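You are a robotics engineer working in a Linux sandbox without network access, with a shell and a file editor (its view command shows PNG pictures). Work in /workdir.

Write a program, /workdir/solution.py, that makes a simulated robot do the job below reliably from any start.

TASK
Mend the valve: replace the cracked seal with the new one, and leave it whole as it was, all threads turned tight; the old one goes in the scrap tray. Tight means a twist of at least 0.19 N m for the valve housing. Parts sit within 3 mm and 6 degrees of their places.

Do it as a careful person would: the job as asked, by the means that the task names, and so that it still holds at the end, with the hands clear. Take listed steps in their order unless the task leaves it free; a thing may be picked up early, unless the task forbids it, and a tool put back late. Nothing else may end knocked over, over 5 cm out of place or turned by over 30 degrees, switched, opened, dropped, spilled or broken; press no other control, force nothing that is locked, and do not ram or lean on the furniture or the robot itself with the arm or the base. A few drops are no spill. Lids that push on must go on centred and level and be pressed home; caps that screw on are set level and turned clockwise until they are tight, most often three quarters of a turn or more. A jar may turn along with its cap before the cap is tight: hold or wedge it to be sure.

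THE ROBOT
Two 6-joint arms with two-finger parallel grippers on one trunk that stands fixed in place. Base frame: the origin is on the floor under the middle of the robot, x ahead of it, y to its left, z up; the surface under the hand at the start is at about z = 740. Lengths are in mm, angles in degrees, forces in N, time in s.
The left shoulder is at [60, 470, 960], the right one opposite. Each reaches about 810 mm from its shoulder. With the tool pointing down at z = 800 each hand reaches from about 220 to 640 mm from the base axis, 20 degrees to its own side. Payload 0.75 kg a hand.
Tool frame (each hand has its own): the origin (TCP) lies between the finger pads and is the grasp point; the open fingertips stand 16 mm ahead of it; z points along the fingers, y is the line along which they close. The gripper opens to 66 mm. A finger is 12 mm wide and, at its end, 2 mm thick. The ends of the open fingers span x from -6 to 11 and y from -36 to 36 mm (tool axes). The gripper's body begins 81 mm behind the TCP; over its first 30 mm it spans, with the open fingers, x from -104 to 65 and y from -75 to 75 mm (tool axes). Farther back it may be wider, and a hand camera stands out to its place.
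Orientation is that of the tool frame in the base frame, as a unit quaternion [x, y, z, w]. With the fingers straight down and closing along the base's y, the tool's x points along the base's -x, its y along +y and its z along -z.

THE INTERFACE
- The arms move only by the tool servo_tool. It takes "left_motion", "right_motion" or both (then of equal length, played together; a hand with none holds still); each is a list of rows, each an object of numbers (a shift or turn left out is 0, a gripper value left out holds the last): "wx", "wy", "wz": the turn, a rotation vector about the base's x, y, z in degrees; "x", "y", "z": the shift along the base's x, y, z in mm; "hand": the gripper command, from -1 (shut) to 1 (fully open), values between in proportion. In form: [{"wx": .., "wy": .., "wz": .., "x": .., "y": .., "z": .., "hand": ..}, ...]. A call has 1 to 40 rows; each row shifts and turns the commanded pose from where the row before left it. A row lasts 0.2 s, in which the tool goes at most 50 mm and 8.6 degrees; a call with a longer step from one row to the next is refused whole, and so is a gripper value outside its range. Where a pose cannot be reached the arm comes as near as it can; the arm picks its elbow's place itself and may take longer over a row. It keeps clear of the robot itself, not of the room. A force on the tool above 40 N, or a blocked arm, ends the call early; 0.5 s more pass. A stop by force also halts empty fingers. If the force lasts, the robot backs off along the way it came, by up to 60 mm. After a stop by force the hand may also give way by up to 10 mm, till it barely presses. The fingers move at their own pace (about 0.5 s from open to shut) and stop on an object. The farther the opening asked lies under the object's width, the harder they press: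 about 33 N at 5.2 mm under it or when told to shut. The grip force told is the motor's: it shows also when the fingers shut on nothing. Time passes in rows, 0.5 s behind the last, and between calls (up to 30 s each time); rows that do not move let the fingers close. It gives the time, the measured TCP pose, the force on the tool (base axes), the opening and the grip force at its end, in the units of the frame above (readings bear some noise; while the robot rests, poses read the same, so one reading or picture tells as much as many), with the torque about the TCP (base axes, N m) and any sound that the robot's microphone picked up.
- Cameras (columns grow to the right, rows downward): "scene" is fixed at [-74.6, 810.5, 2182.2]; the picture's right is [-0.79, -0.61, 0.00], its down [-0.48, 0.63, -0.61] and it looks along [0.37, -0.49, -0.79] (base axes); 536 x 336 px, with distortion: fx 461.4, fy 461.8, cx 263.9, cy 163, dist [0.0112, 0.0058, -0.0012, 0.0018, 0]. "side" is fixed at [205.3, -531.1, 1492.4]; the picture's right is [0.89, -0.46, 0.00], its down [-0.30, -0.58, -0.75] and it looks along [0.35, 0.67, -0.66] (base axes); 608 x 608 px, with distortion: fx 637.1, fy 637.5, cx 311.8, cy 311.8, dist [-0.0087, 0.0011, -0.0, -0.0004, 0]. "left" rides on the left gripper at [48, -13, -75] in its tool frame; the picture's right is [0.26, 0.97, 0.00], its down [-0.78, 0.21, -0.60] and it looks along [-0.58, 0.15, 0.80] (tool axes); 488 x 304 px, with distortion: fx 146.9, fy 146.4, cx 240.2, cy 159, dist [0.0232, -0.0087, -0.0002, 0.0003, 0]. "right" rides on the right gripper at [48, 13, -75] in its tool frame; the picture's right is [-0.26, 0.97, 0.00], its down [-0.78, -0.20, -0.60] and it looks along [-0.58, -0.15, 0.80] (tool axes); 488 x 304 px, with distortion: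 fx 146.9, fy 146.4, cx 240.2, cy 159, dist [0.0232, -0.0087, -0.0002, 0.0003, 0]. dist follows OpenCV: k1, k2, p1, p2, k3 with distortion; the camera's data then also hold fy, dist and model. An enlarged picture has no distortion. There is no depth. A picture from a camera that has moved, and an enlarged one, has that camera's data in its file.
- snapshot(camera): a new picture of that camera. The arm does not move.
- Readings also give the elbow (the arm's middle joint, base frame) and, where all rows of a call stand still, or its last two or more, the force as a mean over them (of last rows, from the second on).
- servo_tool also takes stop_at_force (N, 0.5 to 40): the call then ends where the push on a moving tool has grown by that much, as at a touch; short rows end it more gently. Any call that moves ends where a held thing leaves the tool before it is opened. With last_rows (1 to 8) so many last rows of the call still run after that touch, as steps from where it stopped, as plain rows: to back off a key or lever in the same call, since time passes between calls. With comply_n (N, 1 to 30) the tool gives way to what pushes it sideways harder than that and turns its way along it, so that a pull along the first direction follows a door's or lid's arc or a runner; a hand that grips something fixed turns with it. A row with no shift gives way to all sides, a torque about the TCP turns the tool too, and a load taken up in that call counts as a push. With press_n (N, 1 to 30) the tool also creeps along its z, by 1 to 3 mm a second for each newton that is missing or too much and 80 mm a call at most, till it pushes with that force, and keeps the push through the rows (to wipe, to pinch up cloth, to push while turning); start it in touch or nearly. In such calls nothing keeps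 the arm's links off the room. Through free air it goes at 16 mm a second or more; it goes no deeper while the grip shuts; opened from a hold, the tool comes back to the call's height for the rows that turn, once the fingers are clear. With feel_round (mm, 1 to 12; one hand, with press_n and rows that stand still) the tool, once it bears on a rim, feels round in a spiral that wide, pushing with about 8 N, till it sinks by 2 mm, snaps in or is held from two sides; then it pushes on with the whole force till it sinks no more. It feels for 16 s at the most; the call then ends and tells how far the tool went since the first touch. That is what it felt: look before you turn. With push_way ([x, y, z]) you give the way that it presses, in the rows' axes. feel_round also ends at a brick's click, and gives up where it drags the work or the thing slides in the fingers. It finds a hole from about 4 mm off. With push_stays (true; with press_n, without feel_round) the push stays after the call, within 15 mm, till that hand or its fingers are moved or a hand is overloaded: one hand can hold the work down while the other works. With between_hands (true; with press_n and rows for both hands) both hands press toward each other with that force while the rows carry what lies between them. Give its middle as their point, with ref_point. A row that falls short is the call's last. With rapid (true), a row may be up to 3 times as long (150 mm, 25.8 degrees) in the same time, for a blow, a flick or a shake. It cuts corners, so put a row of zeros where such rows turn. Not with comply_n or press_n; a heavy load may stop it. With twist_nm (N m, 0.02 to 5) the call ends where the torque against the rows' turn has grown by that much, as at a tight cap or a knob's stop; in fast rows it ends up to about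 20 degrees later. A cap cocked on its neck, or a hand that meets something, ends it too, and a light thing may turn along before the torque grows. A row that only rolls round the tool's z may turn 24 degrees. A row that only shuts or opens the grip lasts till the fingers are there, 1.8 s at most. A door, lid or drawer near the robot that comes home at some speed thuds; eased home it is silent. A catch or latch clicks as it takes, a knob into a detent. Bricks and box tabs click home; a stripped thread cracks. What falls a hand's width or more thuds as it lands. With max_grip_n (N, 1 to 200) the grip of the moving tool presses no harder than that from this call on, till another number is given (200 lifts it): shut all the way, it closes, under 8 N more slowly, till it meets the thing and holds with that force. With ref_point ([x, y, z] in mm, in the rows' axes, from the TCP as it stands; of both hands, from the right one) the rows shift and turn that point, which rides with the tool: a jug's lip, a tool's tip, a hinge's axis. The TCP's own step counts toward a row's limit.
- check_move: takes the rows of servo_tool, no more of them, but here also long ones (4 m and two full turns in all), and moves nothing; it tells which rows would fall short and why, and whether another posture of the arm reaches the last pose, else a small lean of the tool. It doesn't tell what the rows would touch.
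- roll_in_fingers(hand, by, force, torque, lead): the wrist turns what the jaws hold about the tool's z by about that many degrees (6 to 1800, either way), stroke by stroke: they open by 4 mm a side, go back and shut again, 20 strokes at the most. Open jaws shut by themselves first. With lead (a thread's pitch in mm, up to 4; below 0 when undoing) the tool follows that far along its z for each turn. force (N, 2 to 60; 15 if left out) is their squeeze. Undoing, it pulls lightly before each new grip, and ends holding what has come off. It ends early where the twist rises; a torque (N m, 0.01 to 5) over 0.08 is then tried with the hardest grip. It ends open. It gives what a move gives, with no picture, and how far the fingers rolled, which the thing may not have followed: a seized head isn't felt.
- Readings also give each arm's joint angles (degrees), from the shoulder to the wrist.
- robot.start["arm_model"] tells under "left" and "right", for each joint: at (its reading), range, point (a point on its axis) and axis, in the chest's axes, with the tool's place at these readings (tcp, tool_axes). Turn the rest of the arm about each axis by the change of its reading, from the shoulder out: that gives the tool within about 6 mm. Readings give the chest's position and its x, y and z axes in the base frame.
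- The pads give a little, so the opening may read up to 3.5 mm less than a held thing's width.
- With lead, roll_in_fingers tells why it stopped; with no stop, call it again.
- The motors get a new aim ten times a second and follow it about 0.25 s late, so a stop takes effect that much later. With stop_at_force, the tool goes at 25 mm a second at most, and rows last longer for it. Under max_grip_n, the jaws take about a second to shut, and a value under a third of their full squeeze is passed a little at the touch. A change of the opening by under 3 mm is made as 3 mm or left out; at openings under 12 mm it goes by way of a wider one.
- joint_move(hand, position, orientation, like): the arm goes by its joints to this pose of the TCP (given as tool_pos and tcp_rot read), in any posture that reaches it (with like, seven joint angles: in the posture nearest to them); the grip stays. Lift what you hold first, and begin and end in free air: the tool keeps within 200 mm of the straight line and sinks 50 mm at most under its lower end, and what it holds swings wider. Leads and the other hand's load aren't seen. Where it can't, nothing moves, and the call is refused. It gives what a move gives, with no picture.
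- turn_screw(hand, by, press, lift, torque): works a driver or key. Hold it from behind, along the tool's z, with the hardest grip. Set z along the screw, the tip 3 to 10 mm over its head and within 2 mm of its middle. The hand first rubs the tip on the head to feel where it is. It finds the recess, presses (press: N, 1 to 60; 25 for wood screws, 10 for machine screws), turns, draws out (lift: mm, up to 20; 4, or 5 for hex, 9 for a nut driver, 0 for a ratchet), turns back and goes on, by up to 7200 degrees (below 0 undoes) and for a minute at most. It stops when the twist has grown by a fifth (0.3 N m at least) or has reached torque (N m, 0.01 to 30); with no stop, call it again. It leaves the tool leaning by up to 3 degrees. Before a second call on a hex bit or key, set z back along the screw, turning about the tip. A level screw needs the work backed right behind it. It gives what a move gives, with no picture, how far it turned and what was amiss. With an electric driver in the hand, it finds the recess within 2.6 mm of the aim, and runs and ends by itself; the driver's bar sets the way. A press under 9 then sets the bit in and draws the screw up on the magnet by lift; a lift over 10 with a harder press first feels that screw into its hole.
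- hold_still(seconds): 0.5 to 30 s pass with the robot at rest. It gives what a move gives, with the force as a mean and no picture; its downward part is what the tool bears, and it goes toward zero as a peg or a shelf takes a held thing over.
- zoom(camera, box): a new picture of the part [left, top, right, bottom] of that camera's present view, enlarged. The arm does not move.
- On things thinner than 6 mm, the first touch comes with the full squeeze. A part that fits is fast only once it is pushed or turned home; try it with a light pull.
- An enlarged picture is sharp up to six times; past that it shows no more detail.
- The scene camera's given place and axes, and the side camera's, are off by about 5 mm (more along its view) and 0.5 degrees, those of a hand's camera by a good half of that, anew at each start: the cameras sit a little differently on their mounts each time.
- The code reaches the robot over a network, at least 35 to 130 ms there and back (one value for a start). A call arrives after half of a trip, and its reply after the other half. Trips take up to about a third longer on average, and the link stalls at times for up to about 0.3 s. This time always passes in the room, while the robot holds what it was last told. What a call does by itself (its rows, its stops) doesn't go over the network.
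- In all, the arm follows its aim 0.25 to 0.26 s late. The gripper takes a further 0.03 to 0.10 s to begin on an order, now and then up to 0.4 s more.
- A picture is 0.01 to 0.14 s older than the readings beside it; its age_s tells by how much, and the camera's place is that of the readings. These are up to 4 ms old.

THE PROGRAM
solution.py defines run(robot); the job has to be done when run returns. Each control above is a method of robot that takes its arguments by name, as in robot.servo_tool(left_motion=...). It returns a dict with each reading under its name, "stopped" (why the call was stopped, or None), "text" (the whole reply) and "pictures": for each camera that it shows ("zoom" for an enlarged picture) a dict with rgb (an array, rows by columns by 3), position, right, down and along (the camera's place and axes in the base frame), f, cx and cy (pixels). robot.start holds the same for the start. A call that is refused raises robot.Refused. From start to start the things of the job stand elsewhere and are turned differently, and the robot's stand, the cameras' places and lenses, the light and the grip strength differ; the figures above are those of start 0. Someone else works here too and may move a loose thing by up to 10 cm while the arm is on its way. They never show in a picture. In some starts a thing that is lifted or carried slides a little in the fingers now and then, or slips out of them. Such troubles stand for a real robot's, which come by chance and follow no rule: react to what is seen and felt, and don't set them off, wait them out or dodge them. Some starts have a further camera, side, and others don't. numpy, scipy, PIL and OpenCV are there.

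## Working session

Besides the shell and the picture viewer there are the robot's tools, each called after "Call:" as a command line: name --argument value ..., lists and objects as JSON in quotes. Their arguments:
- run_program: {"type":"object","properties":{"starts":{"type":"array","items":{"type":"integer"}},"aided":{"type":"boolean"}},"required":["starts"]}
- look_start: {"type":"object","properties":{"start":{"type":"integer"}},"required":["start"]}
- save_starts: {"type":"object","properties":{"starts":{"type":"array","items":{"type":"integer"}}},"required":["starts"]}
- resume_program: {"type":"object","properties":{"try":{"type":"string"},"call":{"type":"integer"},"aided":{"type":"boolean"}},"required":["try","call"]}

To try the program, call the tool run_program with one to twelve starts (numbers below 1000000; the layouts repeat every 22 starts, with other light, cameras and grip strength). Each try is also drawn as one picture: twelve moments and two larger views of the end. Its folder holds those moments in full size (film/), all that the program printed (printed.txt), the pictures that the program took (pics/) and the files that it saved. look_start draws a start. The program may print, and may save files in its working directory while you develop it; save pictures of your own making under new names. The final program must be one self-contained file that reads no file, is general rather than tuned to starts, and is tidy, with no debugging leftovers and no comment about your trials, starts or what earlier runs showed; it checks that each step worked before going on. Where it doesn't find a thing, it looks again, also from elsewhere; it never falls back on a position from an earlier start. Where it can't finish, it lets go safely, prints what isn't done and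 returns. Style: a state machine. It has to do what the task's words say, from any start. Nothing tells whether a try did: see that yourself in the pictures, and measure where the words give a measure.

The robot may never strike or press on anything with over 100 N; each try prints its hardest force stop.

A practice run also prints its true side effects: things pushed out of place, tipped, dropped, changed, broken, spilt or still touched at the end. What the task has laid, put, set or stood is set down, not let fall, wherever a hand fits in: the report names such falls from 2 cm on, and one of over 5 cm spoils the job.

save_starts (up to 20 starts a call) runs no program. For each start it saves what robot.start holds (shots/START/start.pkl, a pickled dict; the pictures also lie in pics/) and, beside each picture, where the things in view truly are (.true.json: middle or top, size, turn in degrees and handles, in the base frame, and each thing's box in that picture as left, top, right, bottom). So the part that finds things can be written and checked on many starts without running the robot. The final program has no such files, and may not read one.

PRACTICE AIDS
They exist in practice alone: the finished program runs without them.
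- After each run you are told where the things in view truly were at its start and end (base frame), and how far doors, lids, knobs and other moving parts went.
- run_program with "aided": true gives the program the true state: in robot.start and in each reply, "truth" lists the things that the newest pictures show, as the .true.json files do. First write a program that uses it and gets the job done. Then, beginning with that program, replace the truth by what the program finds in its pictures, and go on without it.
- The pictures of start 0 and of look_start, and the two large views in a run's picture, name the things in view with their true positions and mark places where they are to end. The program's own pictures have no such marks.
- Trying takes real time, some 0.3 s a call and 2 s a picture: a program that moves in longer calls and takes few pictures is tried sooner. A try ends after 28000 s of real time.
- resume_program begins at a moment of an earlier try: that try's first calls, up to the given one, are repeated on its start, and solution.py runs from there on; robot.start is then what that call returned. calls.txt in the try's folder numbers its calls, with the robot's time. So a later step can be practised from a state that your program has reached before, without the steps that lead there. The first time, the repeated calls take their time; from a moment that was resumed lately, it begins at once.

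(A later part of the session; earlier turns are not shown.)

Call:
resume_program --try "076_start7" --call 170 --aided true

```text
start 7: the program ran to its end; ended at 482 s after 54 calls; force stops 0; side effects: fv worn is still touched; fv piston is still touched; picture: runs/078_start7/film.png
truly, at the start (base frame, mm): valve piston middle [570.0, 260.0, 822.0], turned -90.0 degrees; new seal middle [466.0, -18.0, 762.0], turned -128.0 degrees; valve housing middle [570.0, 260.0, 804.0], turned -90.0 degrees; housing lid middle [570.0, 260.0, 845.0], turned -90.0 degrees; overflow funnel middle [570.0, 260.0, 884.0], turned -90.0 degrees; scrap top [570.0, -230.0, 744.0], turned -90.0 degrees; seal stand middle [466.0, -18.0, 753.0], turned -128.0 degrees; scrap tray middle [570.0, -230.0, 752.0], turned -90.0 degrees; leaflet middle [741.0, -8.0, 873.0], turned -91.0 degrees
truly, at the end (base frame, mm): valve piston middle [351.0, 133.0, 944.0], turned -120.0 degrees; new seal middle [466.0, -18.0, 762.0], turned -128.0 degrees; backing collar middle [484.0, 622.0, 748.0], turned -74.0 degrees; valve float middle [342.0, 521.0, 752.0], turned -85.0 degrees; valve housing middle [570.0, 260.0, 804.0], turned -90.0 degrees; housing lid middle [383.0, 630.0, 749.0], turned -65.0 degrees; overflow funnel middle [424.0, 551.0, 759.0], turned -58.0 degrees; cracked seal middle [355.0, 130.0, 1023.0], turned -141.0 degrees; scrap top [570.0, -230.0, 744.0], turned -90.0 degrees; seal stand middle [466.0, -18.0, 753.0], turned -128.0 degrees; leaflet middle [741.0, -8.0, 873.0], turned -91.0 degrees; scrap tray middle [570.0, -230.0, 752.0], turned -90.0 degrees
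 -1 -2] rel 19.6 cracked seal[350 136 941]/13/y-141
>> 180 [358 135 195] [ -1   3 -15] 47.2 | [363 138 176] [-2 -3  2] rel 19.7 cracked seal[349 136 943]/12/y-141
>> 182 [358 134 196] [ 13 -14  -9] 47.2 | [363 138 176] [3 6 3] rel 19.6 cracked seal[349 136 943]/13/y-141
>> 184 [358 134 197] [ 16 -17 -10] 47.2 | [363 138 177] [2 9 4] rel 19.7 cracked seal[350 135 945]/13/y-140
>> 186 [358 134 200] [ -1   4 -24] 47.2 | [363 138 181] [ 1  2 10] rel 19.9 cracked seal[350 135 948]/13/y-141
>> 188 [358 134 206] [ -9  14 -21] 47.2 | [363 138 181] [ 1  4 12] rel 24.7 cracked seal[350 135 954]/13/y-141
>> 190 [359 133 212] [-10  17 -23] 47.2 | [364 137 182] [ 2  2 10] rel 30.1 cracked seal[351 135 960]/13/y-141
>> 192 [360 133 219] [-12  16 -21] 47.2 | [365 137 183] [ 1  3 13] rel 36.1 cracked seal[351 134 966]/13/y-141
>> 194 [359 132 224] [-14  19 -22] 47.2 | [364 137 185] [ 0  3 13] rel 38.4 cracked seal[351 134 971]/13/y-141
>> 196 [359 132 229] [ -8  13 -22] 47.2 | [365 137 186] [ 1  2 12] rel 43.1 cracked seal[351 133 976]/13/y-141
>> 198 [359 132 232] [  0   4 -23] 47.2 | [365 137 186] [ 3  4 12] rel 46.4 cracked seal[350 133 980]/13/y-141
>> 200 [358 132 233] [  8  -6 -19] 47.2 | [364 137 186] [ 1  3 11] rel 46.7 cracked seal[349 134 980]/12/y-141
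>> 202 [359 132 233] [ 17 -19 -13] 47.2 | [364 137 186] [-2 -3 17] rel 47.1 cracked seal[350 133 980]/13/y-141
>> 204 [359 132 233] [  6  -5 -23] 47.2 | [364 137 185] [-1 -2 18] rel 48.5 cracked seal[350 133 981]/13/y-141
>> 206 [359 132 234] [ 10  -9 -22] 47.2 | [365 136 180] [ 2  4 15] rel 53.9 cracked seal[350 133 981]/13/y-141
>> 208 [359 131 234] [ 16 -18 -17] 47.2 | [365 136 179] [ 2  0 14] rel 55.5 cracked seal[351 132 982]/13/y-141
>> 210 [360 130 234] [  9  -9 -24] 47.2 | [366 135 176] [ 3  0 17] rel 58.6 cracked seal[351 132 982]/13/y-142
>> 212 [360 130 238] [  5  -5 -27] 47.2 | [366 135 174] [ 0  3 16] rel 63.7 cracked seal[351 132 986]/13/y-142
>> 214 [361 129 242] [  2  -4 -28] 47.2 | [367 135 174] [ 3  4 14] rel 68.7 cracked seal[352 131 990]/13/y-141
>> 216 [361 129 253] [-11  12 -24] 47.2 | [368 134 173] [ 5  6 14] rel 79.7 cracked seal[ 353  130 1000]/13/y-141
>> 218 [361 129 261] [-11  12 -25] 47.2 | [367 134 174] [ 2  3 12] rel 86.7 cracked seal[ 353  131 1008]/13/y-141
>> 220 [363 129 274] [-4  4 -9] 47.2 | [365 133 153] [1 2 3] rel 121.1 cracked seal[ 355  130 1022]/13/y-141
>> 222 [363 129 276] [ 3 -3  3] 47.2 | [364 133 154] [ 0 -2 -8] rel 122.0 cracked seal[ 355  130 1023]/14/y-141
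END ok
```

```bash
cd /workdir && ls && wc -l p*.py xlib.py exp.py && cat exp.py && cat mk.sh
```

```text
an1.py
an10.py
an11.py
an12.py
an13.py
an14.py
an15.py
an16.py
an17.py
an18.py
an19.py
an2.py
an20.py
an21.py
an22.py
an23.py
an24.py
an25.py
an3.py
an4.py
an5.py
an6.py
an7.py
an8.py
an9.py
ba.py
cmp.py
dev.py
ed.py
exp.py
hs.py
items3.pkl
items4.pkl
kin.py
mk.sh
old
p1_geometry.py
p2_vision.py
p3_things.py
p4_arm.py
p5_hands.py
p7_job.py
pics
runs
shots
show_starts.py
showlog.py
solution.py
start0
vis.py
xlib.py
   85 p1_geometry.py
  312 p2_vision.py
  170 p3_things.py
  317 p4_arm.py
  275 p5_hands.py
  446 p7_job.py
  102 xlib.py
    9 exp.py
 1716 total
def test(robot):
    j,state=resume(robot,'076_start7',170); hand=j.left
    sh=hand.shove
    def traced(*a):
        trace(hand,'cracked seal',every=2)
        try: return sh(*a)
        finally: untrace(hand)
    hand.shove=traced
    state()
cat p[0-9]_*.py xlib.py ${1:-exp.py} > solution.py
```

```bash
cd /workdir && cat p1_geometry.py p2_vision.py
```

```text
import cv2
import numpy as np
from scipy.linalg import block_diag
from scipy.spatial import ConvexHull
from scipy.spatial.transform import Rotation


# ---------------------------------------------------------------- geometry

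UP = np.array([0.0, 0.0, 1.0])


def turn(vector):
    return Rotation.from_rotvec(np.asarray(vector, float), degrees=True).as_matrix()


def turn_of(matrix):
    return Rotation.from_matrix(matrix).as_rotvec(degrees=True)


def pose(place=(0, 0, 0), axes=None):
    T = np.eye(4)
    T[:3, 3] = place
    if axes is not None:
        T[:3, :3] = axes
    return T


def inv(T):
    return pose(-T[:3, :3].T @ T[:3, 3], T[:3, :3].T)


def apply(T, points):
    return np.asarray(points, float) @ T[:3, :3].T + T[:3, 3]


def unit(v):
    v = np.asarray(v, float)
    return v / np.maximum(np.linalg.norm(v, axis=-1, keepdims=True), 1e-12)


def gap(A, B):
    """The shift and turn (outer axes) that take pose B to pose A."""
    return np.r_[A[:3, 3] - B[:3, 3], turn_of(A[:3, :3] @ B[:3, :3].T)]


def nudged(T, x):
    """The pose shifted by x[:3] and turned by x[3:] about its own origin."""
    return pose(T[:3, 3] + x[:3], turn(x[3:]) @ T[:3, :3])


def raised(T, dz):
    return pose(T[:3, 3] + dz * UP, T[:3, :3])


def along(T, distance):
    return T @ pose(distance * UP)


def tilt(T):
    return np.degrees(np.arccos(np.clip(T[2, 2], -1, 1)))


def upright(T):
    """The turn vector that stands the pose's z axis straight up."""
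    return unit(np.cross(T[:3, 2], UP)) * tilt(T)


def bearing(v):
    return np.degrees(np.arctan2(v[1], v[0]))


def heading(angle):
    return np.array([np.cos(np.radians(angle)), np.sin(np.radians(angle)), 0.0])


def hand_axes(yaw, lean=0.0):
    """Fingers down, camera looking along the bearing yaw, fingertips leaning that way by lean."""
    return turn([0, 0, yaw]) @ turn([0, -lean, 0]) @ np.diag([-1.0, 1.0, -1.0])


def yaw_of(T):
    return bearing(T[:3, 1]) - 90 + 360 * (bearing(T[:3, 1]) < -90)


# ---------------------------------------------------------------- shapes

COLOURS = dict(table=(105, 130, 152), wood=(200, 155, 88), grey=(118, 120, 124), white=(215, 212, 206),
               green=(45, 150, 58), blue=(35, 100, 190), orange=(225, 110, 30), red=(210, 55, 35),
               black=(35, 35, 36), yellow=(225, 175, 30))
GROUNDS = ("table", "white")  # what may show behind the things


def log_colour(name, light=1.0):
    return np.log(light * np.array(COLOURS[name]) + 10)


def rounded(corners):
    """An outline of (radius, height[, rounding]) corners as a polygon."""
    at = np.array([c[:2] for c in corners], float)
    points = []
    for i, corner in enumerate(corners):
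        size = corner[2] if len(corner) > 2 else 0
        before, after = unit(at[i - 1] - at[i]), unit(at[(i + 1) % len(at)] - at[i])
        for t in (0, 1 / 3, 2 / 3, 1) if size > 0 else (0,):
            bow = ((1 - t) ** 2 * before + t ** 2 * after) / ((1 - t) ** 2 + t ** 2 + 2 ** 0.5 * t * (1 - t))
            points.append(at[i] + max(size, 0) * bow)
    return np.array(points)


class Turned:
    """A solid turned about its z axis; its outline runs anticlockwise in the (radius, height) plane."""

    def __init__(self, colour, corners, light=1.0):
        self.colour = log_colour(colour, light)
        self.a = rounded(corners)
        self.ab = np.roll(self.a, -1, 0) - self.a
        self.n = unit(self.ab)[:, ::-1] * [1, -1]
        self.n_before = np.roll(self.n, 1, 0)
        bend = self.n_before[:, 0] * self.n[:, 1] - self.n_before[:, 1] * self.n[:, 0]
        self.ridges = np.flatnonzero((bend > 1e-6) & (self.a[:, 0] > 0.1))
        self.middle = (self.a[:, 1].min() + self.a[:, 1].max()) / 2 * UP
        self.size = np.hypot(self.a[:, 0], self.a[:, 1] - self.middle[2]).max()

    def contour(self, eye, step):
        """Points, tangents and outward directions of the silhouette seen from eye."""
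        found = []
        for i in self.ridges:
            r, z = self.a[i]
            angle = np.linspace(0, 2 * np.pi, int(max(16, 2 * np.pi * r / step)), endpoint=False)
            out = np.stack([np.cos(angle), np.sin(angle), 0 * angle], 1)
            p = r * out + z * UP
            n1, n2 = (n[0] * out + n[1] * UP for n in (self.n_before[i], self.n[i]))
            k = ((eye - p) * n1).sum(1) * ((eye - p) * n2).sum(1) < 0
            found.append((p[k], np.cross(UP, out[k]), (n1 + n2)[k]))
        rho, phi = max(np.hypot(*eye[:2]), 1e-6), np.arctan2(eye[1], eye[0])
        for a, ab, n in zip(self.a, self.ab, self.n):
            length = np.linalg.norm(ab)
            if n[0] < 0.1 or length < 3:
                continue
            cos = (a[0] - n[1] * (eye[2] - a[1]) / n[0]) / rho
            if abs(cos) > 0.97:
                continue
            count = int(length * np.sqrt(1 - cos ** 2) * rho / np.linalg.norm(eye - a[1] * UP) / step) + 1
            u = (np.arange(count)[:, None] + 0.5) / count
            for angle in (phi + np.arccos(cos), phi - np.arccos(cos)):
                plane = np.array([[np.cos(angle), np.sin(angle), 0], UP])
                found.append(((a + u * ab) @ plane, 0 * u + ab @ plane / length, 0 * u + n @ plane))
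        return map(np.vstack, zip(*found))

    def hit(self, eye, rays):
        """How far each unit ray goes till it meets the solid."""
        far = np.full(len(rays), np.inf)
        near = (self.middle - eye) @ (self.middle - eye) - (rays @ (self.middle - eye)) ** 2 < self.size ** 2
        d = rays[near]
        nr, nz = self.n.T
        k, dz = (self.n * self.a).sum(1) - nz * eye[2], d[:, 2:] * nz
        A = nr ** 2 * (d[:, :2] ** 2).sum(1)[:, None] - dz ** 2
        B = nr ** 2 * (d[:, :2] @ eye[:2])[:, None] + k * dz
        C = nr ** 2 * (eye[:2] @ eye[:2]) - k ** 2
        with np.errstate(all="ignore"):
            root = np.sqrt(np.where(np.abs(nr) < 1e-6, 0, B * B - A * C))
            for t in ((-B - root) / A, (-B + root) / A):
                r = np.hypot(eye[0] + t * d[:, :1], eye[1] + t * d[:, 1:2]) - self.a[:, 0]
                z = eye[2] + t * d[:, 2:] - self.a[:, 1]
                u = (r * self.ab[:, 0] + z * self.ab[:, 1]) / (self.ab ** 2).sum(1)
                on = (t > 0) & (u >= 0) & (u <= 1) & (np.abs(r * nr + z * nz) < 0.01)
                far[near] = np.minimum(far[near], np.where(on, t, np.inf).min(1, initial=np.inf))
        return far


class Block:
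    """The convex solid round some points."""

    def __init__(self, colour, points):
        self.colour = log_colour(colour)
        self.points = np.asarray(points, float)
        hull = ConvexHull(self.points)
        self.middle = self.points.mean(0)
        self.planes = np.unique(hull.equations.round(6), axis=0)
        face, side = np.nonzero(hull.neighbors > np.arange(len(hull.neighbors))[:, None])
        self.ends = self.points[np.stack([hull.simplices[face, (side + i) % 3] for i in (1, 2)])]
        self.faces = hull.equations[np.stack([face, hull.neighbors[face, side]])]

    def contour(self, eye, step):
        facing = self.faces @ np.r_[eye, 1]
        found = [np.zeros((3, 0, 3))]
        for i in np.flatnonzero(facing[0] * facing[1] < 0):
            a, b = self.ends[:, i]
            count = int(np.linalg.norm(np.cross(b - a, unit(eye - a))) / step)
            u = (np.arange(count)[:, None] + 0.5) / max(count, 1)
            found.append((a + u * (b - a), 0 * u + unit(b - a), 0 * u + self.faces[:, i, :3].sum(0)))
        return map(np.vstack, zip(*found))

    def hit(self, eye, rays):
        rate = rays @ self.planes[:, :3].T
        with np.errstate(all="ignore"):
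            t = -(self.planes @ np.r_[eye, 1]) / rate
        first, last = np.where(rate < 0, t, 0).max(1), np.where(rate > 0, t, np.inf).min(1)
        return np.where((first < last) & (first > 0), first, np.inf)


def slab(colour, half_x, half_y, corner, corners):
    """A box with rounded upright edges; corners give its side as (inset, height[, rounding])."""
    side = rounded([(-9, corners[0][1])] + [(-c[0],) + tuple(c[1:]) for c in corners] + [(-9, corners[-1][1])])
    return Block(colour, [[sx * (half_x - corner + (corner + r) * np.cos(a)),
                           sy * (half_y - corner + (corner + r) * np.sin(a)), z]
                          for r, z in side[1:-1] for sx in (1, -1) for sy in (1, -1)
                          for a in np.radians([0, 30, 60, 90])])


# ---------------------------------------------------------------- fitting shapes to pictures

class View:
    """A picture with its lens, the camera's pose as read, and a mask of what the fingers hide."""

    def __init__(self, picture):
        self.rgb = picture["rgb"]
        self.f = np.array([picture["f"], picture.get("fy", picture["f"])], float)
        self.c = np.array([picture["cx"], picture["cy"]], float)
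        self.dist = np.array(picture.get("dist", np.zeros(5)), float)
        axes = np.stack([picture["right"], picture["down"], picture["along"]], 1)
        self.read = pose(picture["position"], Rotation.from_matrix(axes).as_matrix())
        self.camera = self.read
        self.soft = cv2.GaussianBlur(self.rgb.astype(np.float32), (0, 0), 0.6)
        self.hidden = np.zeros(self.rgb.shape[:2], np.uint8)

    def project(self, points):
        """Pixels of points given in the camera's frame."""
        xy = points[..., :2] / np.maximum(points[..., 2:], 1e-3)
        x, y, r2 = xy[..., :1], xy[..., 1:], np.minimum((xy ** 2).sum(-1, keepdims=True), 4)
        k1, k2, p1, p2 = self.dist[:4]
        skew = np.concatenate([2 * p1 * x * y + p2 * (r2 + 2 * x * x), p1 * (r2 + 2 * y * y) + 2 * p2 * x * y], -1)
        return (xy * (1 + k1 * r2 + k2 * r2 * r2) + skew) * self.f + self.c

    def rays(self, uv):
        d = np.concatenate([(uv - self.c) / self.f, np.ones(uv.shape[:-1] + (1,))], -1)
        for _ in range(4 if self.dist.any() else 0):
            d[..., :2] += (uv - self.project(d)) / self.f
        return unit(d)

    def free(self, uv):
        h, w = self.hidden.shape
        u, v = np.moveaxis(np.round(np.clip(uv, -9, 9999)).astype(int), -1, 0)
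        inside = (u >= 2) & (u < w - 2) & (v >= 2) & (v < h - 2)
        return inside & (self.hidden[np.clip(v, 0, h - 1), np.clip(u, 0, w - 1)] == 0)

    def sample(self, uv):
        uv = uv.astype(np.float32)
        return cv2.remap(self.soft, uv[..., 0], uv[..., 1], cv2.INTER_LINEAR, borderMode=cv2.BORDER_REPLICATE)

    def hide(self, scene, margin):
        """Masks convex solids (shape, pose in the camera's frame), widened by margin radians."""
        mask = np.zeros_like(self.hidden)
        for shape, T in scene:
            uv = np.clip(self.project(apply(T, shape.points)), -2e4, 2e4)
            cv2.fillConvexPoly(mask, cv2.convexHull(np.round(uv).astype(np.int32)), 1)
        size = 2 * int(margin * self.f[0] + 0.5) + 1
        self.hidden |= cv2.dilate(mask, cv2.getStructuringElement(cv2.MORPH_ELLIPSE, (size, size)))


def cast(scene, rays):
    """Which of the scene's (shape, pose) each ray meets first (-1: none), and how far off."""
    far = np.stack([np.full(len(rays), 1e9)] + [s.hit(inv(T)[:3, 3], rays @ T[:3, :3]) for s, T in scene])
    return far.argmin(0) - 1, far.min(0)


def outline(view, scene, count):
    """Visible edges of the scene's first count shapes: points, pixels, normals and the colour steps they may show."""
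    found = []
    for i, (shape, T) in enumerate(scene[:count]):
        eye = inv(T)[:3, 3]
        p, along, out = shape.contour(eye, 4 * np.linalg.norm(eye - shape.middle) / view.f[0])
        p, along, out = apply(T, p), along @ T[:3, :3].T, out @ T[:3, :3].T
        away = unit(np.cross(along, p))
        away *= np.sign((away * out).sum(1))[:, None]
        uv = view.project(p)
        n = unit(view.project(p + 0.05 * along) - uv)[:, ::-1] * [1, -1]
        n *= np.sign((n * (view.project(p + 0.05 * away) - uv)).sum(1))[:, None]
        k = (p[:, 2] > 10) & view.free(uv - 2 * n) & view.free(uv + 2 * n)
        found.append((p[k], uv[k], n[k], np.full(k.sum(), i)))
    p, uv, n, owner = map(np.concatenate, zip(*found))
    probes = uv[:, None] + np.array([-2.2, -0.7, 1.0, 2.5])[:, None] * n[:, None]
    who, far = (a.reshape(-1, 4) for a in cast(scene, view.rays(probes.reshape(-1, 2))))
    colour = np.array([[shape.colour for shape, _ in scene] + [log_colour(ground)] for ground in GROUNDS])[:, who]
    changes = np.diff(colour[0], axis=1).any(-1)
    behind = far - np.linalg.norm(p, axis=1)[:, None]
    k = (who[:, 1] == owner) & (np.abs(behind[:, 1]) < 10) & (behind[:, 2] > -6) & (changes == [0, 1, 0]).all(1)
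    return p[k], uv[k], n[k], colour[:, k, 2] - colour[:, k, 1]


def unshaded(step):
    return step - 0.6 * step.mean(-1, keepdims=True)


def find_edges(view, uv, n, steps, reach):
    """How far along each normal an edge with an expected colour step lies, and whether there is one."""
    t = np.arange(-reach - 3, reach + 3.01, 0.5)
    at = uv[:, None] + t[:, None] * n[:, None]
    line = view.sample(at)
    logs, want, t = np.log(line + 10), unshaded(steps)[:, :, None], t[6:-6]
    seen = unshaded(logs[:, 9:-3] - logs[:, 3:-9])
    size = np.maximum(np.linalg.norm(want, axis=-1), 0.01)
    along = (seen * want).sum(-1) / size
    across = np.sqrt(np.maximum((seen ** 2).sum(-1) - along ** 2, 0))
    score = view.free(at[:, 6:-6]) * ((along - 0.4 * across) / size).max(0)
    best, rows = (score * (1 - 0.35 * (t / reach) ** 2)).argmax(1), np.arange(len(uv))
    there = (score[rows, best] > 0.2) & (best > 0) & (best < len(t) - 1)
    window = line[rows[:, None], best[:, None] + np.arange(1, 12)]
    slope = (np.diff(window, axis=1) * (window[:, 8] - window[:, 2])[:, None]).sum(-1)
    slope = np.maximum(slope - 0.35 * np.maximum(slope.max(1, keepdims=True), 0), 0)
    return t[best] + slope @ np.arange(-2.25, 2.3, 0.5) / (slope.sum(1) + 1e-9), there


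def pixel_rates(view, p, n, pivot):
    """How edges move along their normals as the body shifts and turns about pivot."""
    g = np.concatenate([n * view.f, -(n * view.f * p[:, :2] / p[:, 2:]).sum(1, keepdims=True)], 1) / p[:, 2:]
    return np.concatenate([g, np.radians(np.cross(p - pivot, g))], 1)


class Fit:
    """The pose in the camera's frame at which a body's edges lie on those of the picture.

    body is a list of (shape, pose in the body), others one of (shape, pose in the camera's frame);
    spread gives how far the guess may be off, along and about the body's own axes; start is a pose to refine.
    """

    def __init__(self, view, body, guess, spread, others=(), start=None):
        axes = np.kron(np.eye(2), guess[:3, :3])
        prior = axes @ np.diag(1 / np.asarray(spread, float) ** 2) @ axes.T
        self.T, self.info, self.share, self.count = guess, prior, 0.0, 0
        scale = view.f[0] / np.linalg.norm(guess[:3, 3])
        widest, blur = np.clip(1.3 * max(spread[:3]) * scale, 10, 40), np.clip(0.3 * scale, 1, 2)
        if start is not None:
            self.T, widest = start, 8
        for reach in np.round(np.geomspace(widest, 3, int(2.3 * np.log(widest / 3)) + 2)):
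            scene = [(shape, self.T @ place) for shape, place in body] + list(others)
            p, uv, n, steps = outline(view, scene, len(body))
            if len(p) < 8:
                self.share, self.count = 0.0, 0
                break
            t, there = find_edges(view, uv, n, steps, reach)
            J, x, dx = pixel_rates(view, p, n, self.T[:3, 3]), gap(self.T, guess), np.zeros(6)
            for limit in np.geomspace(1.2 * reach, max(reach / 3, blur), 6):
                w = there * np.maximum(1 - ((t - J @ dx) / limit) ** 2, 0) ** 2 / (limit / 2) ** 2
                self.info = (J.T * w) @ J + prior
                dx = np.linalg.solve(self.info, (J.T * w) @ t - prior @ x)
            self.T = nudged(self.T, dx)
            self.good = there & (np.abs(t - J @ dx) < 1.2 * blur)
            self.share, self.count = self.good.mean(), self.good.sum()
            self.marks = uv + n * (J @ dx)[:, None]

    @property
    def merit(self):
        return self.share * self.count

    @property
    def sound(self):
        return self.share > 0.42 and self.count >= 30


def best_fit(view, body, guess, spread, others=()):
    """The fit from the guess; where that is poor, the best of those from tipped and shifted guesses."""
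    best = Fit(view, body, guess, spread, others)
    flat, near = [*spread[:2], 0.01, 0.01, 0.01, spread[5]], np.r_[np.minimum(spread[:3], 12), spread[3:]]
    tipped = [guess @ pose(axes=turn(spread[3] * heading(angle))) for angle in range(0, 360, 90) if spread[3] >= 4]
    shifted = [pose(radius * heading(angle)) @ guess for radius in np.arange(spread[0], 6, -14)[::-1]
               for angle in np.linspace(0, 360, max(8, int(radius / 2)), endpoint=False)]
    for i, other in enumerate([guess] + tipped + shifted):
        if best.share > 0.78 and best.count > 40:
            break
        start = Fit(view, body, other, flat if i <= len(tipped) else near, others).T
        best = max(best, Fit(view, body, guess, spread, others, start), key=lambda fit: fit.merit)
    return best


# The least and the most hue, saturation and brightness (as a share of the picture's) of each colour.
TINTS = dict(red=((-15, 0.5, 0.3), (19, 1, 9)), orange=((19, 0.66, 0.5), (42, 1, 9)),
             yellow=((33, 0.6, 0.4), (58, 1, 9)), green=((95, 0.3, 0.2), (160, 1, 9)),
             blue=((190, 0.45, 0.4), (235, 1, 9)), black=((-60, 0, 0), (300, 1, 0.55)),
             grey=((-60, 0, 0.5), (300, 0.1, 1.1)), white=((-60, 0, 1), (100, 0.2, 9)))


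def patches(view, colour, height):
    """The middles and widths of the picture's patches of this colour, taken to lie at this height."""
    hsv = cv2.cvtColor(view.soft, cv2.COLOR_RGB2HSV)
    hsv[..., 0] = (hsv[..., 0] + 60) % 360 - 60
    hsv[..., 2] /= np.percentile(hsv[view.hidden == 0, 2], 60)
    mask = cv2.inRange(hsv, *TINTS[colour]) * (1 - view.hidden)
    mask = cv2.morphologyEx(cv2.morphologyEx(mask, cv2.MORPH_CLOSE, np.ones((3, 3))), cv2.MORPH_OPEN, np.ones((2, 2)))
    eye = view.camera[:3, 3]
    for border in cv2.findContours(mask, cv2.RETR_EXTERNAL, cv2.CHAIN_APPROX_NONE)[0]:
        rays = view.rays(border[:, 0].astype(float)) @ view.camera[:3, :3].T
        if len(rays) >= 16 and rays[:, 2].max() < -0.2:
            points = eye + rays * (height - eye[2]) / rays[:, 2:]
            middle, sides, _ = cv2.minAreaRect(points[:, :2].astype(np.float32))
            yield np.r_[middle, height], np.sqrt(np.prod(sides))
```

```bash
cd /workdir && cat p3_things.py p4_arm.py
```

```text
# ---------------------------------------------------------------- the things of the job

TABLE = 740.0
HERE = np.eye(4)


def both_fingers(points):
    return [Block("black", np.array(points, float) * [1, side, 1]) for side in (1, -1)]


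# The hand's frame is the tool's, moved to the middle between the fingertips.
TIPS = pose([3.6, 0, 16])
FINGER_ENDS = both_fingers([(x, y, 0) for x in (-5, 5) for y in (0.1, 1.7)]
                           + [(15.1, 6, -54), (15.7, 25.2, -54), (-24.3, 5.4, -54), (-24, 22, -54)])
KNUCKLES = both_fingers([(x, y, z) for x, z in ((15, -54), (19, -60), (21, -72), (16, -84), (-32, -84), (-30, -66))
                         for y in (6, 27)])


def fingers(shapes, width):
    return [(shape, pose([0, side * width / 2, 0])) for shape, side in zip(shapes, (1, -1))]


def placed(body, T):
    return [(shape, T @ place) for shape, place in body]


def solid(colour, corners, light=1.0):
    return [(Turned(colour, corners, light), HERE)]


def lining(colour, radius, height):
    """The shaded wall of a bore."""
    return solid(colour, [(radius - 0.03, 0), (radius, 0), (radius, height + 0.01), (radius - 0.03, height + 0.01)], 0.5)


def hollow(colour, radius, height):
    """A dark round opening."""
    return solid(colour, [(0, height), (radius, height), (radius, height + 0.02), (0, height + 0.02)], 0.4)


class Thing:
    """Something rigid, with its origin in the middle of its underside, that rides on a carrier.

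    tips is the height at which the fingertips take it, width how wide it is there, seat its height on the piston.
    """

    def __init__(self, name, colour, radius, height, shapes, tips=0, width=0, seat=0):
        self.name, self.colour, self.radius, self.height, self.shapes = name, colour, radius, height, shapes
        self.tips, self.width, self.seat = tips, width, seat
        self.carrier, self.offset, self.riders, self.fixed = None, HERE, [], False

    @property
    def place(self):
        return self.offset if self.carrier is None else self.carrier.place @ self.offset

    @property
    def spot(self):
        return self.place[:3, 3]

    @property
    def soft(self):
        return "seal" in self.name

    @property
    def round(self):
        return isinstance(self.shapes[0][0], Turned)

    @property
    def shadow(self):
        """The dark table seen through its bore."""
        deep = self.name in ("lid", "float", "collar")
        return solid(self.colour, [(0, 0), (12.8, 0), (12.8, 0.02), (0, 0.02)], 0.5) if deep else []

    @property
    def top(self):
        return apply(self.place, self.corners())[:, 2].max()

    @property
    def bottom(self):
        return apply(self.place, self.corners())[:, 2].min()

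    @property
    def level(self):
        """Its height on its carrier."""
        return self.offset[2, 3]

    def put(self, carrier, offset):
        if carrier is not self.carrier:
            if self.carrier is not None:
                self.carrier.riders.remove(self)
            if carrier is not None:
                carrier.riders.append(self)
        self.carrier, self.offset = carrier, offset

    def leave(self, carrier, place):
        self.put(carrier, inv(carrier.place) @ place)

    def lose(self):
        if not self.fixed:
            self.put(None, self.place)

    def body(self, without=None):
        return self.shapes + [piece for rider in self.riders if rider is not without
                              for piece in placed(rider.body(without), rider.offset)]

    def corners(self):
        """Points round the thing and its riders, in its own frame."""
        own = [self.radius * heading(a) + z * UP for a in range(0, 360, 45) for z in (0, self.height)]
        return np.vstack([own] + [apply(rider.offset, rider.corners()) for rider in self.riders])


def make_valve():
    block = [(slab("wood", 62, 62, 3, [(0, 0, 1.1), (0, 19.8, 1.4)]), HERE)]
    base = solid("grey", [(0, 19.8), (42.1, 19.8), (42.1, 25.8, 0.8), (25.7, 25.8), (25.7, 35), (20.5, 35),
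                          (20.5, 47, 0.8), (16.5, 47), (16.5, 29), (0, 29)])
    return Thing("valve", "wood", 88, 20, block + base)


def make_stand():
    return Thing("stand", "wood", 32, 27, solid("wood", [(0, 0), (32, 0), (32, 7.5, 0.8), (17, 7.5), (17, 20, 1),
                                                         (11, 20), (11, 27, 1.5), (0, 27)]))


def make_tray():
    return Thing("scrap tray", "yellow", 78, 25, [(slab("wood", 50, 65, 10, [(0, 0, 2), (0, 25, 1)]), HERE)])


def make_housing():
    return Thing("housing", "white", 29.5, 76, lining("white", 26.5, 76)
                 + solid("white", [(26.5, 0), (29.46, 0, 0.5), (29.46, 76, 0.7), (26.5, 76)]), 62, 59)


def make_piston():
    return Thing("piston", "white", 16, 106, hollow("white", 8.9, 106)
                 + solid("white", [(0, 0), (16.1, 0, 1), (16.1, 18), (12.13, 18), (12.13, 106, 1.2), (0, 106)]), 89, 24)


def make_seal(name, colour):
    return Thing(name, colour, 25, 4, solid(colour, [(12.55, 0), (25.05, 0, 1.05), (25.05, 4, 1.05), (12.55, 4)]),
                 -4, 50, 18)


def make_collar():
    return Thing("collar", "orange", 22, 16, lining("orange", 12.8, 16)
                 + solid("orange", [(12.8, 0), (22.1, 0, 0.6), (22.1, 3.4, 0.8), (17.1, 3.4), (17.1, 16, 1.2),
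                                    (12.8, 16)]), 6.5, 34, 22)


def make_float():
    return Thing("float", "blue", 24, 24, lining("blue", 12.8, 24)
                 + solid("blue", [(12.8, 0), (24, 0, 2), (24, 24, 2), (12.8, 24)]), 7, 48, 38)


def make_lid():
    return Thing("lid", "grey", 29.5, 18, lining("grey", 13, 18)
                 + solid("grey", [(13, 0), (26, 0), (26, 6), (29.45, 6), (29.45, 18, 2.3), (13, 18)]), 8.5, 59, 62)


def make_funnel():
    return Thing("funnel", "green", 19, 38, hollow("green", 16.6, 38)
                 + solid("green", [(0, 0), (8.8, 0), (8.8, 10), (12.7, 10), (12.7, 24), (19, 34.5), (19, 38, 0.5),
                                   (0, 38)]), 23, 34.5, 96)


def underside(piston):
    """The piston's dark bore and its lowest ring as they show from below, against any light background."""
    foot = hollow("black", 9, -0.05) + solid("table", [(0, 0), (16.1, 0, 1), (16.1, 18), (0, 18)])
    return foot + [piece for ring in piston.riders[:1] for piece in placed(ring.shapes, ring.offset)]


# ---------------------------------------------------------------- the arms

JOINTS = [0, 1, 3, 4, 5, 6]
STILL = np.zeros(6)
STAR = np.vstack([np.zeros(3), np.eye(3), -np.eye(3)])


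class Trouble(Exception):
    """A step did not work."""


class OutOfReach(Trouble):
    """A pose is beyond the arm."""


def cross_matrix(v):
    return np.cross(np.eye(3), v)


def carried(offset):
    """Maps a shift and turn about one point to those about a point at this offset from it."""
    M = np.eye(6)
    M[:3, 3:] = -np.radians(cross_matrix(offset))
    return M


class Chain:
    """An arm's kinematics as its motors read them."""

    def __init__(self, start, side):
        model, chest = start["arm_model"][side], np.array(start["chest position"])
        self.at, self.range = np.array(model["at"])[JOINTS], np.array(model["range"])[JOINTS]
        self.points, self.axes = np.array(model["point"])[JOINTS] + chest, unit(np.array(model["axis"])[JOINTS])
        self.tool = pose(model["tcp"] + chest, Rotation.from_matrix(np.transpose(model["tool_axes"])).as_matrix())

    def forward(self, q):
        """The tool's pose, and its shift and turn for a degree of each joint."""
        T, points, axes = np.eye(4), [], []
        for point, axis, R in zip(self.points, self.axes, turn(self.axes * (q - self.at)[:, None])):
            points.append(apply(T, point))
            axes.append(T[:3, :3] @ axis)
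            T = T @ pose(point - R @ point, R)
        T = T @ self.tool
        return T, np.vstack([np.radians(np.cross(axes, T[:3, 3] - points)).T, np.transpose(axes)])


def solve(forward, goal, q):
    """The joint angles near q at which forward gives the goal, or None."""
    for _ in range(40):
        T, J = forward(q)
        miss = gap(goal, T)
        if np.abs(miss).max() < 0.005:
            return q
        step = np.linalg.solve(J.T @ J + 1e-4 * np.eye(6), J.T @ miss)
        q = q + step * min(1, 15 / np.abs(step).max())
    return None


class Arm:
    """Moves one hand by its true pose.

    The true pose is the read one plus errors that a Kalman filter learns from pictures: joint offsets, sag,
    offsets of the hand and of the mount, and a rest that holds only near the last picture's posture.
    Each joint sticks within a band of its command, so commands lead by the band's edge.
    """

    ERRORS = np.r_[[2.5] * 6, [0.6] * 3, [3] * 3, [1] * 3, [12, 12, 3, 0.5, 0.5, 2], [0.8] * 3, [0.2] * 3]
    LAGS = np.r_[4, 4, 8, 0.7, 0.7, 0.4, [0.6] * 6, 0.04, 0.2, 0.08, 0.08, 0.08, 0.08, 0.05, 0.3, 0.2, 0.1, 0.1, 0.1]
    STICKING = np.array([0.06, 0.12, 0.12, 0.1, 0.12, 0.15])
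    STIFFNESS = np.array([150, 240, 280, 60, 200, 60])

    def __init__(self, robot, side):
        self.robot, self.side, self.chain = robot, side, Chain(robot.start, side)
        self.shoulder, self.partner = self.chain.points[1], None
        self.take_reading(robot.start)
        self.aim_q, self.aim = self.q, self.chain.forward(self.q)[0]
        self.lags = np.r_[np.zeros(12), 0.16, 1.05, 0.3, 0.2, 0.2, 0.3, np.zeros(6)]
        self.lag_doubt = np.diag(self.LAGS ** 2)
        self.eye_read = self.eye = inv(self.chain.tool @ TIPS) @ View(robot.start["pictures"][side]).read
        self.errors, self.doubt, self.seen_q = np.zeros(27), np.diag(self.ERRORS ** 2), self.q
        self.picture_size = robot.start["pictures"][side]["rgb"].shape[1::-1]
        self.lens = View(robot.start["pictures"][side])

    def take_reading(self, reply):
        read = pose(reply[self.side + "_tool_pos"], Rotation.from_quat(reply[self.side + "_tcp_rot"]).as_matrix())
        q = np.array(reply[self.side + "_joint angles"])[JOINTS]
        T, J = self.chain.forward(q)
        weight = 1 / np.array([0.12] * 3 + [0.04] * 3) ** 2
        self.q = q + np.linalg.solve((J.T * weight) @ J + np.eye(6) / 0.04 ** 2, (J.T * weight) @ gap(read, T))
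        self.width, self.reply = reply[self.side + "_gripper_width"], reply

    def call(self, name, **arguments):
        reply = getattr(self.robot, name)(**arguments)
        self.take_reading(reply)
        self.partner.take_reading(reply)
        self.stopped = reply["stopped"] or ("out of reach" if "out of reach" in reply["text"] else None)
        if self.stopped or name == "joint_move":
            self.lose_aim()
        if reply["stopped"]:
            self.partner.lose_aim()

    # The true pose.

    def nearness(self, q):
        return np.exp(-np.sum(((q - self.seen_q) / [20, 20, 25, 20, 25, 50]) ** 2))

    def model(self, q):
        """The hand's true pose, and its rates by the joints and by the errors."""
        e, near = self.errors, self.nearness(q)
        sag = np.zeros((6, 3))
        sag[[1, 2, 4], [0, 1, 2]] = self.chain.forward(q)[1][2, [1, 2, 4]] / 8
        tool, J = self.chain.forward(q + e[:6] + sag @ e[6:9])
        T = tool @ TIPS @ pose(e[9:12], turn(e[12:15]))
        J = carried(T[:3, 3] - tool[:3, 3]) @ J
        mount = carried(T[:3, 3] - self.shoulder)
        T = nudged(T, mount @ e[15:21] + near * e[21:])
        return T, J, np.hstack([J, J @ sag, np.kron(np.eye(2), T[:3, :3]), mount, near * np.eye(6)])

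    @property
    def place(self):
        return self.model(self.q)[0]

    def learn(self, view, fit, place, play=STILL):
        """Takes in that the picture shows a thing at place, give or take the shifts and turns of play.

        Tells whether that is believable; if it is not, nothing is learnt.
        """
        near = self.nearness(view.q)
        fade = np.r_[np.ones(21), [0.95 * near] * 6]
        self.errors, self.seen_q = self.errors * fade, view.q
        self.doubt = self.doubt * np.outer(fade, fade) + np.diag((1 - fade ** 2) * self.ERRORS ** 2)
        seen = place @ inv(fit.T) @ inv(self.eye)
        G = np.kron(np.eye(2), (seen @ self.eye)[:3, :3].T) @ carried(place[:3, 3] - seen[:3, 3])
        slack = carried(seen[:3, 3] - place[:3, 3]) * play
        noise = ((6 + 600 * (1 - fit.share) ** 2) * np.linalg.inv(G.T @ fit.info @ G)
                 + np.diag([0.1] * 3 + [0.03] * 3) ** 2 + slack @ slack.T)
        before = self.errors
        for _ in range(3):
            T, _, A = self.model(view.q)
            weight, news = np.linalg.inv(A @ self.doubt @ A.T + noise), gap(seen, T) + A @ (self.errors - before)
            gain = self.doubt @ A.T @ weight
            self.errors = before + gain @ news
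        self.surprise = news @ weight @ news
        if self.surprise > 60:
            self.errors = before
            return False
        self.doubt = self.doubt - gain @ A @ self.doubt
        view.camera = self.model(view.q)[0] @ self.eye
        return True

    # Looking.

    def look(self, points=None):
        """A picture from the hand's camera, enlarged to hold these points if any are given."""
        if points is None:
            view = View(self.robot.snapshot(camera=self.side)["pictures"][self.side])
        else:
            uv = self.lens.project(apply(inv(self.place @ self.eye), points))
            view = zoom(self.robot, self.side, uv, self.picture_size)
        view.q = solve(self.chain.forward, view.read @ inv(TIPS @ self.eye_read), self.q)
        view.q = self.q if view.q is None else view.q
        view.camera = self.model(view.q)[0] @ self.eye
        view.hide([(shape, inv(self.eye) @ T) for shapes in (FINGER_ENDS, KNUCKLES)
                   for shape, T in fingers(shapes, self.width)], 0.008)
        return view

    def find_fingers(self):
        """Finds where the camera sits on the hand from where it sees the open fingers."""
        view = self.look(apply(self.place, [(x, y, z) for x in (-12, 12) for y in (-42, 42) for z in (6, -15)]))
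        view.hidden[:] = 0
        view.hide([(shape, inv(self.eye) @ T) for shape, T in fingers(KNUCKLES, self.width)], 0.15)
        body, guess = fingers(FINGER_ENDS, self.width), inv(self.eye)
        fit = max((Fit(view, body, pose(size * way) @ guess, [4, 4, 4, 0.2, 0.2, 0.2])
                   for size in (4, 9) for way in STAR), key=lambda fit: fit.merit)
        if fit.share > 0.88:
            self.eye = inv(fit.T)
        return fit.share > 0.88

    # Moving.

    def joints_for(self, goal, q=None):
        q = solve(lambda q: self.model(q)[:2], goal, self.q if q is None else q)
        if q is None:
            raise OutOfReach(f"the {self.side} hand does not reach {goal[:3, 3].round()}")
        return q

    def lead_rates(self, q, way):
        """How the lead that each joint's command needs, going that way, depends on the lags."""
        T, J = self.chain.forward(q)
        offset = np.linalg.solve(J.T @ J + 1e-4 * np.eye(6), J.T) @ block_diag(np.eye(3), T[:3, :3])
        return np.hstack([offset, np.diag(J[2] / 8), np.diag(way), np.eye(6)])

    def command(self, q, way=STILL):
        return q + self.lead_rates(q, way) @ self.lags

    def rows(self, aims, grip=None):
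        """The rows, by their argument's name, that command these joint angles one after another."""
        rows = []
        for q in aims:
            T = self.chain.forward(q)[0]
            rows.append(dict(zip(("x", "y", "z", "wx", "wy", "wz"), map(float, gap(T, self.aim)))))
            self.aim, self.aim_q = T, q
            if grip is not None:
                rows[-1]["hand"] = float(np.clip(grip / 33 - 1, -1, 1))
        return {self.side + "_motion": rows}

    def send(self, aims, grip=None, **options):
        """Commands these joint angles; tells why the call stopped early, if it did."""
        self.call("servo_tool", **self.rows(aims, grip), **options)
        return self.stopped

    def lose_aim(self):
        self.aim_q = self.command(self.q)
        self.aim = self.chain.forward(self.aim_q)[0]
        self.lag_doubt[:6, :6] += np.diag(2 * self.LAGS[:6]) ** 2

    def follow(self, path, free=True, **options):
        """Leads the joints along the path and eases them; in free air, learns the lags from where they end."""
        start, last, way, aims = self.q, self.q, STILL, []
        for q in path:
            moves = np.abs(q - last) > 0.03
            way, last = np.where(moves, np.sign(q - last), way), np.where(moves, q, last)
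            aims.append(self.command(q, way))
        stopped = self.send(aims + [aims[-1]] * 2 + [self.command(path[-1])], **options)
        drift = 0.02 + 0.004 * np.abs(path[-1] - start).max()
        self.lag_doubt[18:, 18:] += np.diag(drift * self.LAGS[18:] / 0.2) ** 2
        if free and not stopped:
            A = self.lead_rates(self.q, way)[way != 0]
            noise = np.diag(self.STICKING[way != 0] ** 2)
            gain = self.lag_doubt @ A.T @ np.linalg.inv(A @ self.lag_doubt @ A.T + noise)
            self.lags = self.lags + gain @ ((aims[-1] - self.q)[way != 0] - A @ self.lags)
            self.lag_doubt = self.lag_doubt - gain @ A @ self.lag_doubt
        return stopped

    def line(self, goal, speed):
        """Joint angles, one for each row, along the straight way to the goal."""
        start = self.place
        way = gap(goal, start)
        rows = max(np.linalg.norm(way[:3]) / (0.2 * speed), np.linalg.norm(way[3:]) / min(0.1 * speed, 5.0))
        count = int(np.clip(1.3 * rows + 2, 2, 37))
        u = np.arange(1, count + 1) / count
        path = [self.q]
        for share in u - 0.3 * np.sin(2 * np.pi * u) / (2 * np.pi):
            path.append(self.joints_for(nudged(start, share * way), path[-1]))
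        return path[1:]

    def move(self, goal, speed=120, **options):
        return self.follow(self.line(goal, speed), **options)

    def settle(self, goal, within=0.4, tries=8):
        """Closes the last gap: by the whole arm, and the last millimetre by the wrist alone."""
        for i in range(tries):
            T, J, _ = self.model(self.q)
            miss = gap(goal, T)
            if np.linalg.norm(miss[:2]) > 1.5 or abs(miss[2]) > 2 or np.abs(miss[3:]).max() > 0.8:
                self.move(goal, 20)
            elif np.linalg.norm(miss[:2]) > within:
                self.follow([self.q + np.r_[0, 0, 0, np.linalg.solve(J[[0, 1, 5], 3:], [*miss[:2], 0])]])
            else:
                return i
        return tries

    def swing(self, goal, like):
        """Goes to the goal by the joints, in the posture near like."""
        q = self.joints_for(goal, like)
        T = self.chain.forward(self.command(q))[0]
        self.call("joint_move", hand=self.side, position=T[:3, 3].tolist(),
                  orientation=Rotation.from_matrix(T[:3, :3]).as_quat().tolist(), like=np.insert(q, 2, 0).tolist())

    def push(self, q, force, way=STILL):
        """Two rows' commands that lead to the posture q and push there with this force (a vector)."""
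        aim = self.command(q, way) + np.degrees(np.degrees(force @ self.chain.forward(q)[1][:3]) / 1000 / self.STIFFNESS)
        return [(self.aim_q + aim) / 2, aim]

    def shove(self, work, goal, most, step):
        """Goes to the goal along the work's axis, with up to most newtons; tells how far it fell short.

        Where the other hand holds the work it pushes back, and the goal moves with the work.
        """
        other, home = self.partner, self.partner.q
        goal, force, trim, stalls = inv(work.place) @ goal, 0.0, np.zeros(6), 0
        sign = np.sign((goal - inv(work.place) @ self.place)[2, 3])

        def left():
            return sign * (goal - inv(work.place) @ self.place)[2, 3]

        def press(q, newtons):
            push = sign * newtons * work.place[:3, 2]
            back = other.rows(other.push(home, -0.7 * push)) if work.carrier is other else {}
            return self.send(self.push(q, push, np.clip((q - self.q) / 0.05, -1, 1)), **back)

        for _ in range(150):
            before = left()
            if before < 0.4 or stalls > 3:
                break
            trim = np.clip(0.9 * trim + 0.4 * gap(along(work.place, -sign * before) @ goal, self.place), -3, 3)
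            if press(self.joints_for(nudged(along(work.place, -sign * max(before - step, 0)) @ goal, trim)), force):
                force, stalls = 0.6 * force, stalls + 1
                continue
            gained = before - left()
            stalls += force >= most and gained < 0.3
            force = np.clip(force + np.clip(min(step, before) - gained, -3, 1 + (most - force) / 3), 0, most)
        short = left()
        press(self.q, 0)
        return short


def zoom(robot, camera, uv, size):
    """An enlarged picture of the box round these pixels."""
    size = np.array(size)
    low, high = uv.min(0), uv.max(0)
    half = np.clip((high - low).astype(float) / size, 1 / 6, 1).max() * size / 2
    middle = np.clip((low + high) / 2, half, size - half)
    box = np.round(np.r_[middle - half, middle + half]).astype(int)
    return View(robot.zoom(camera=camera, box=box.tolist())["pictures"]["zoom"])
```

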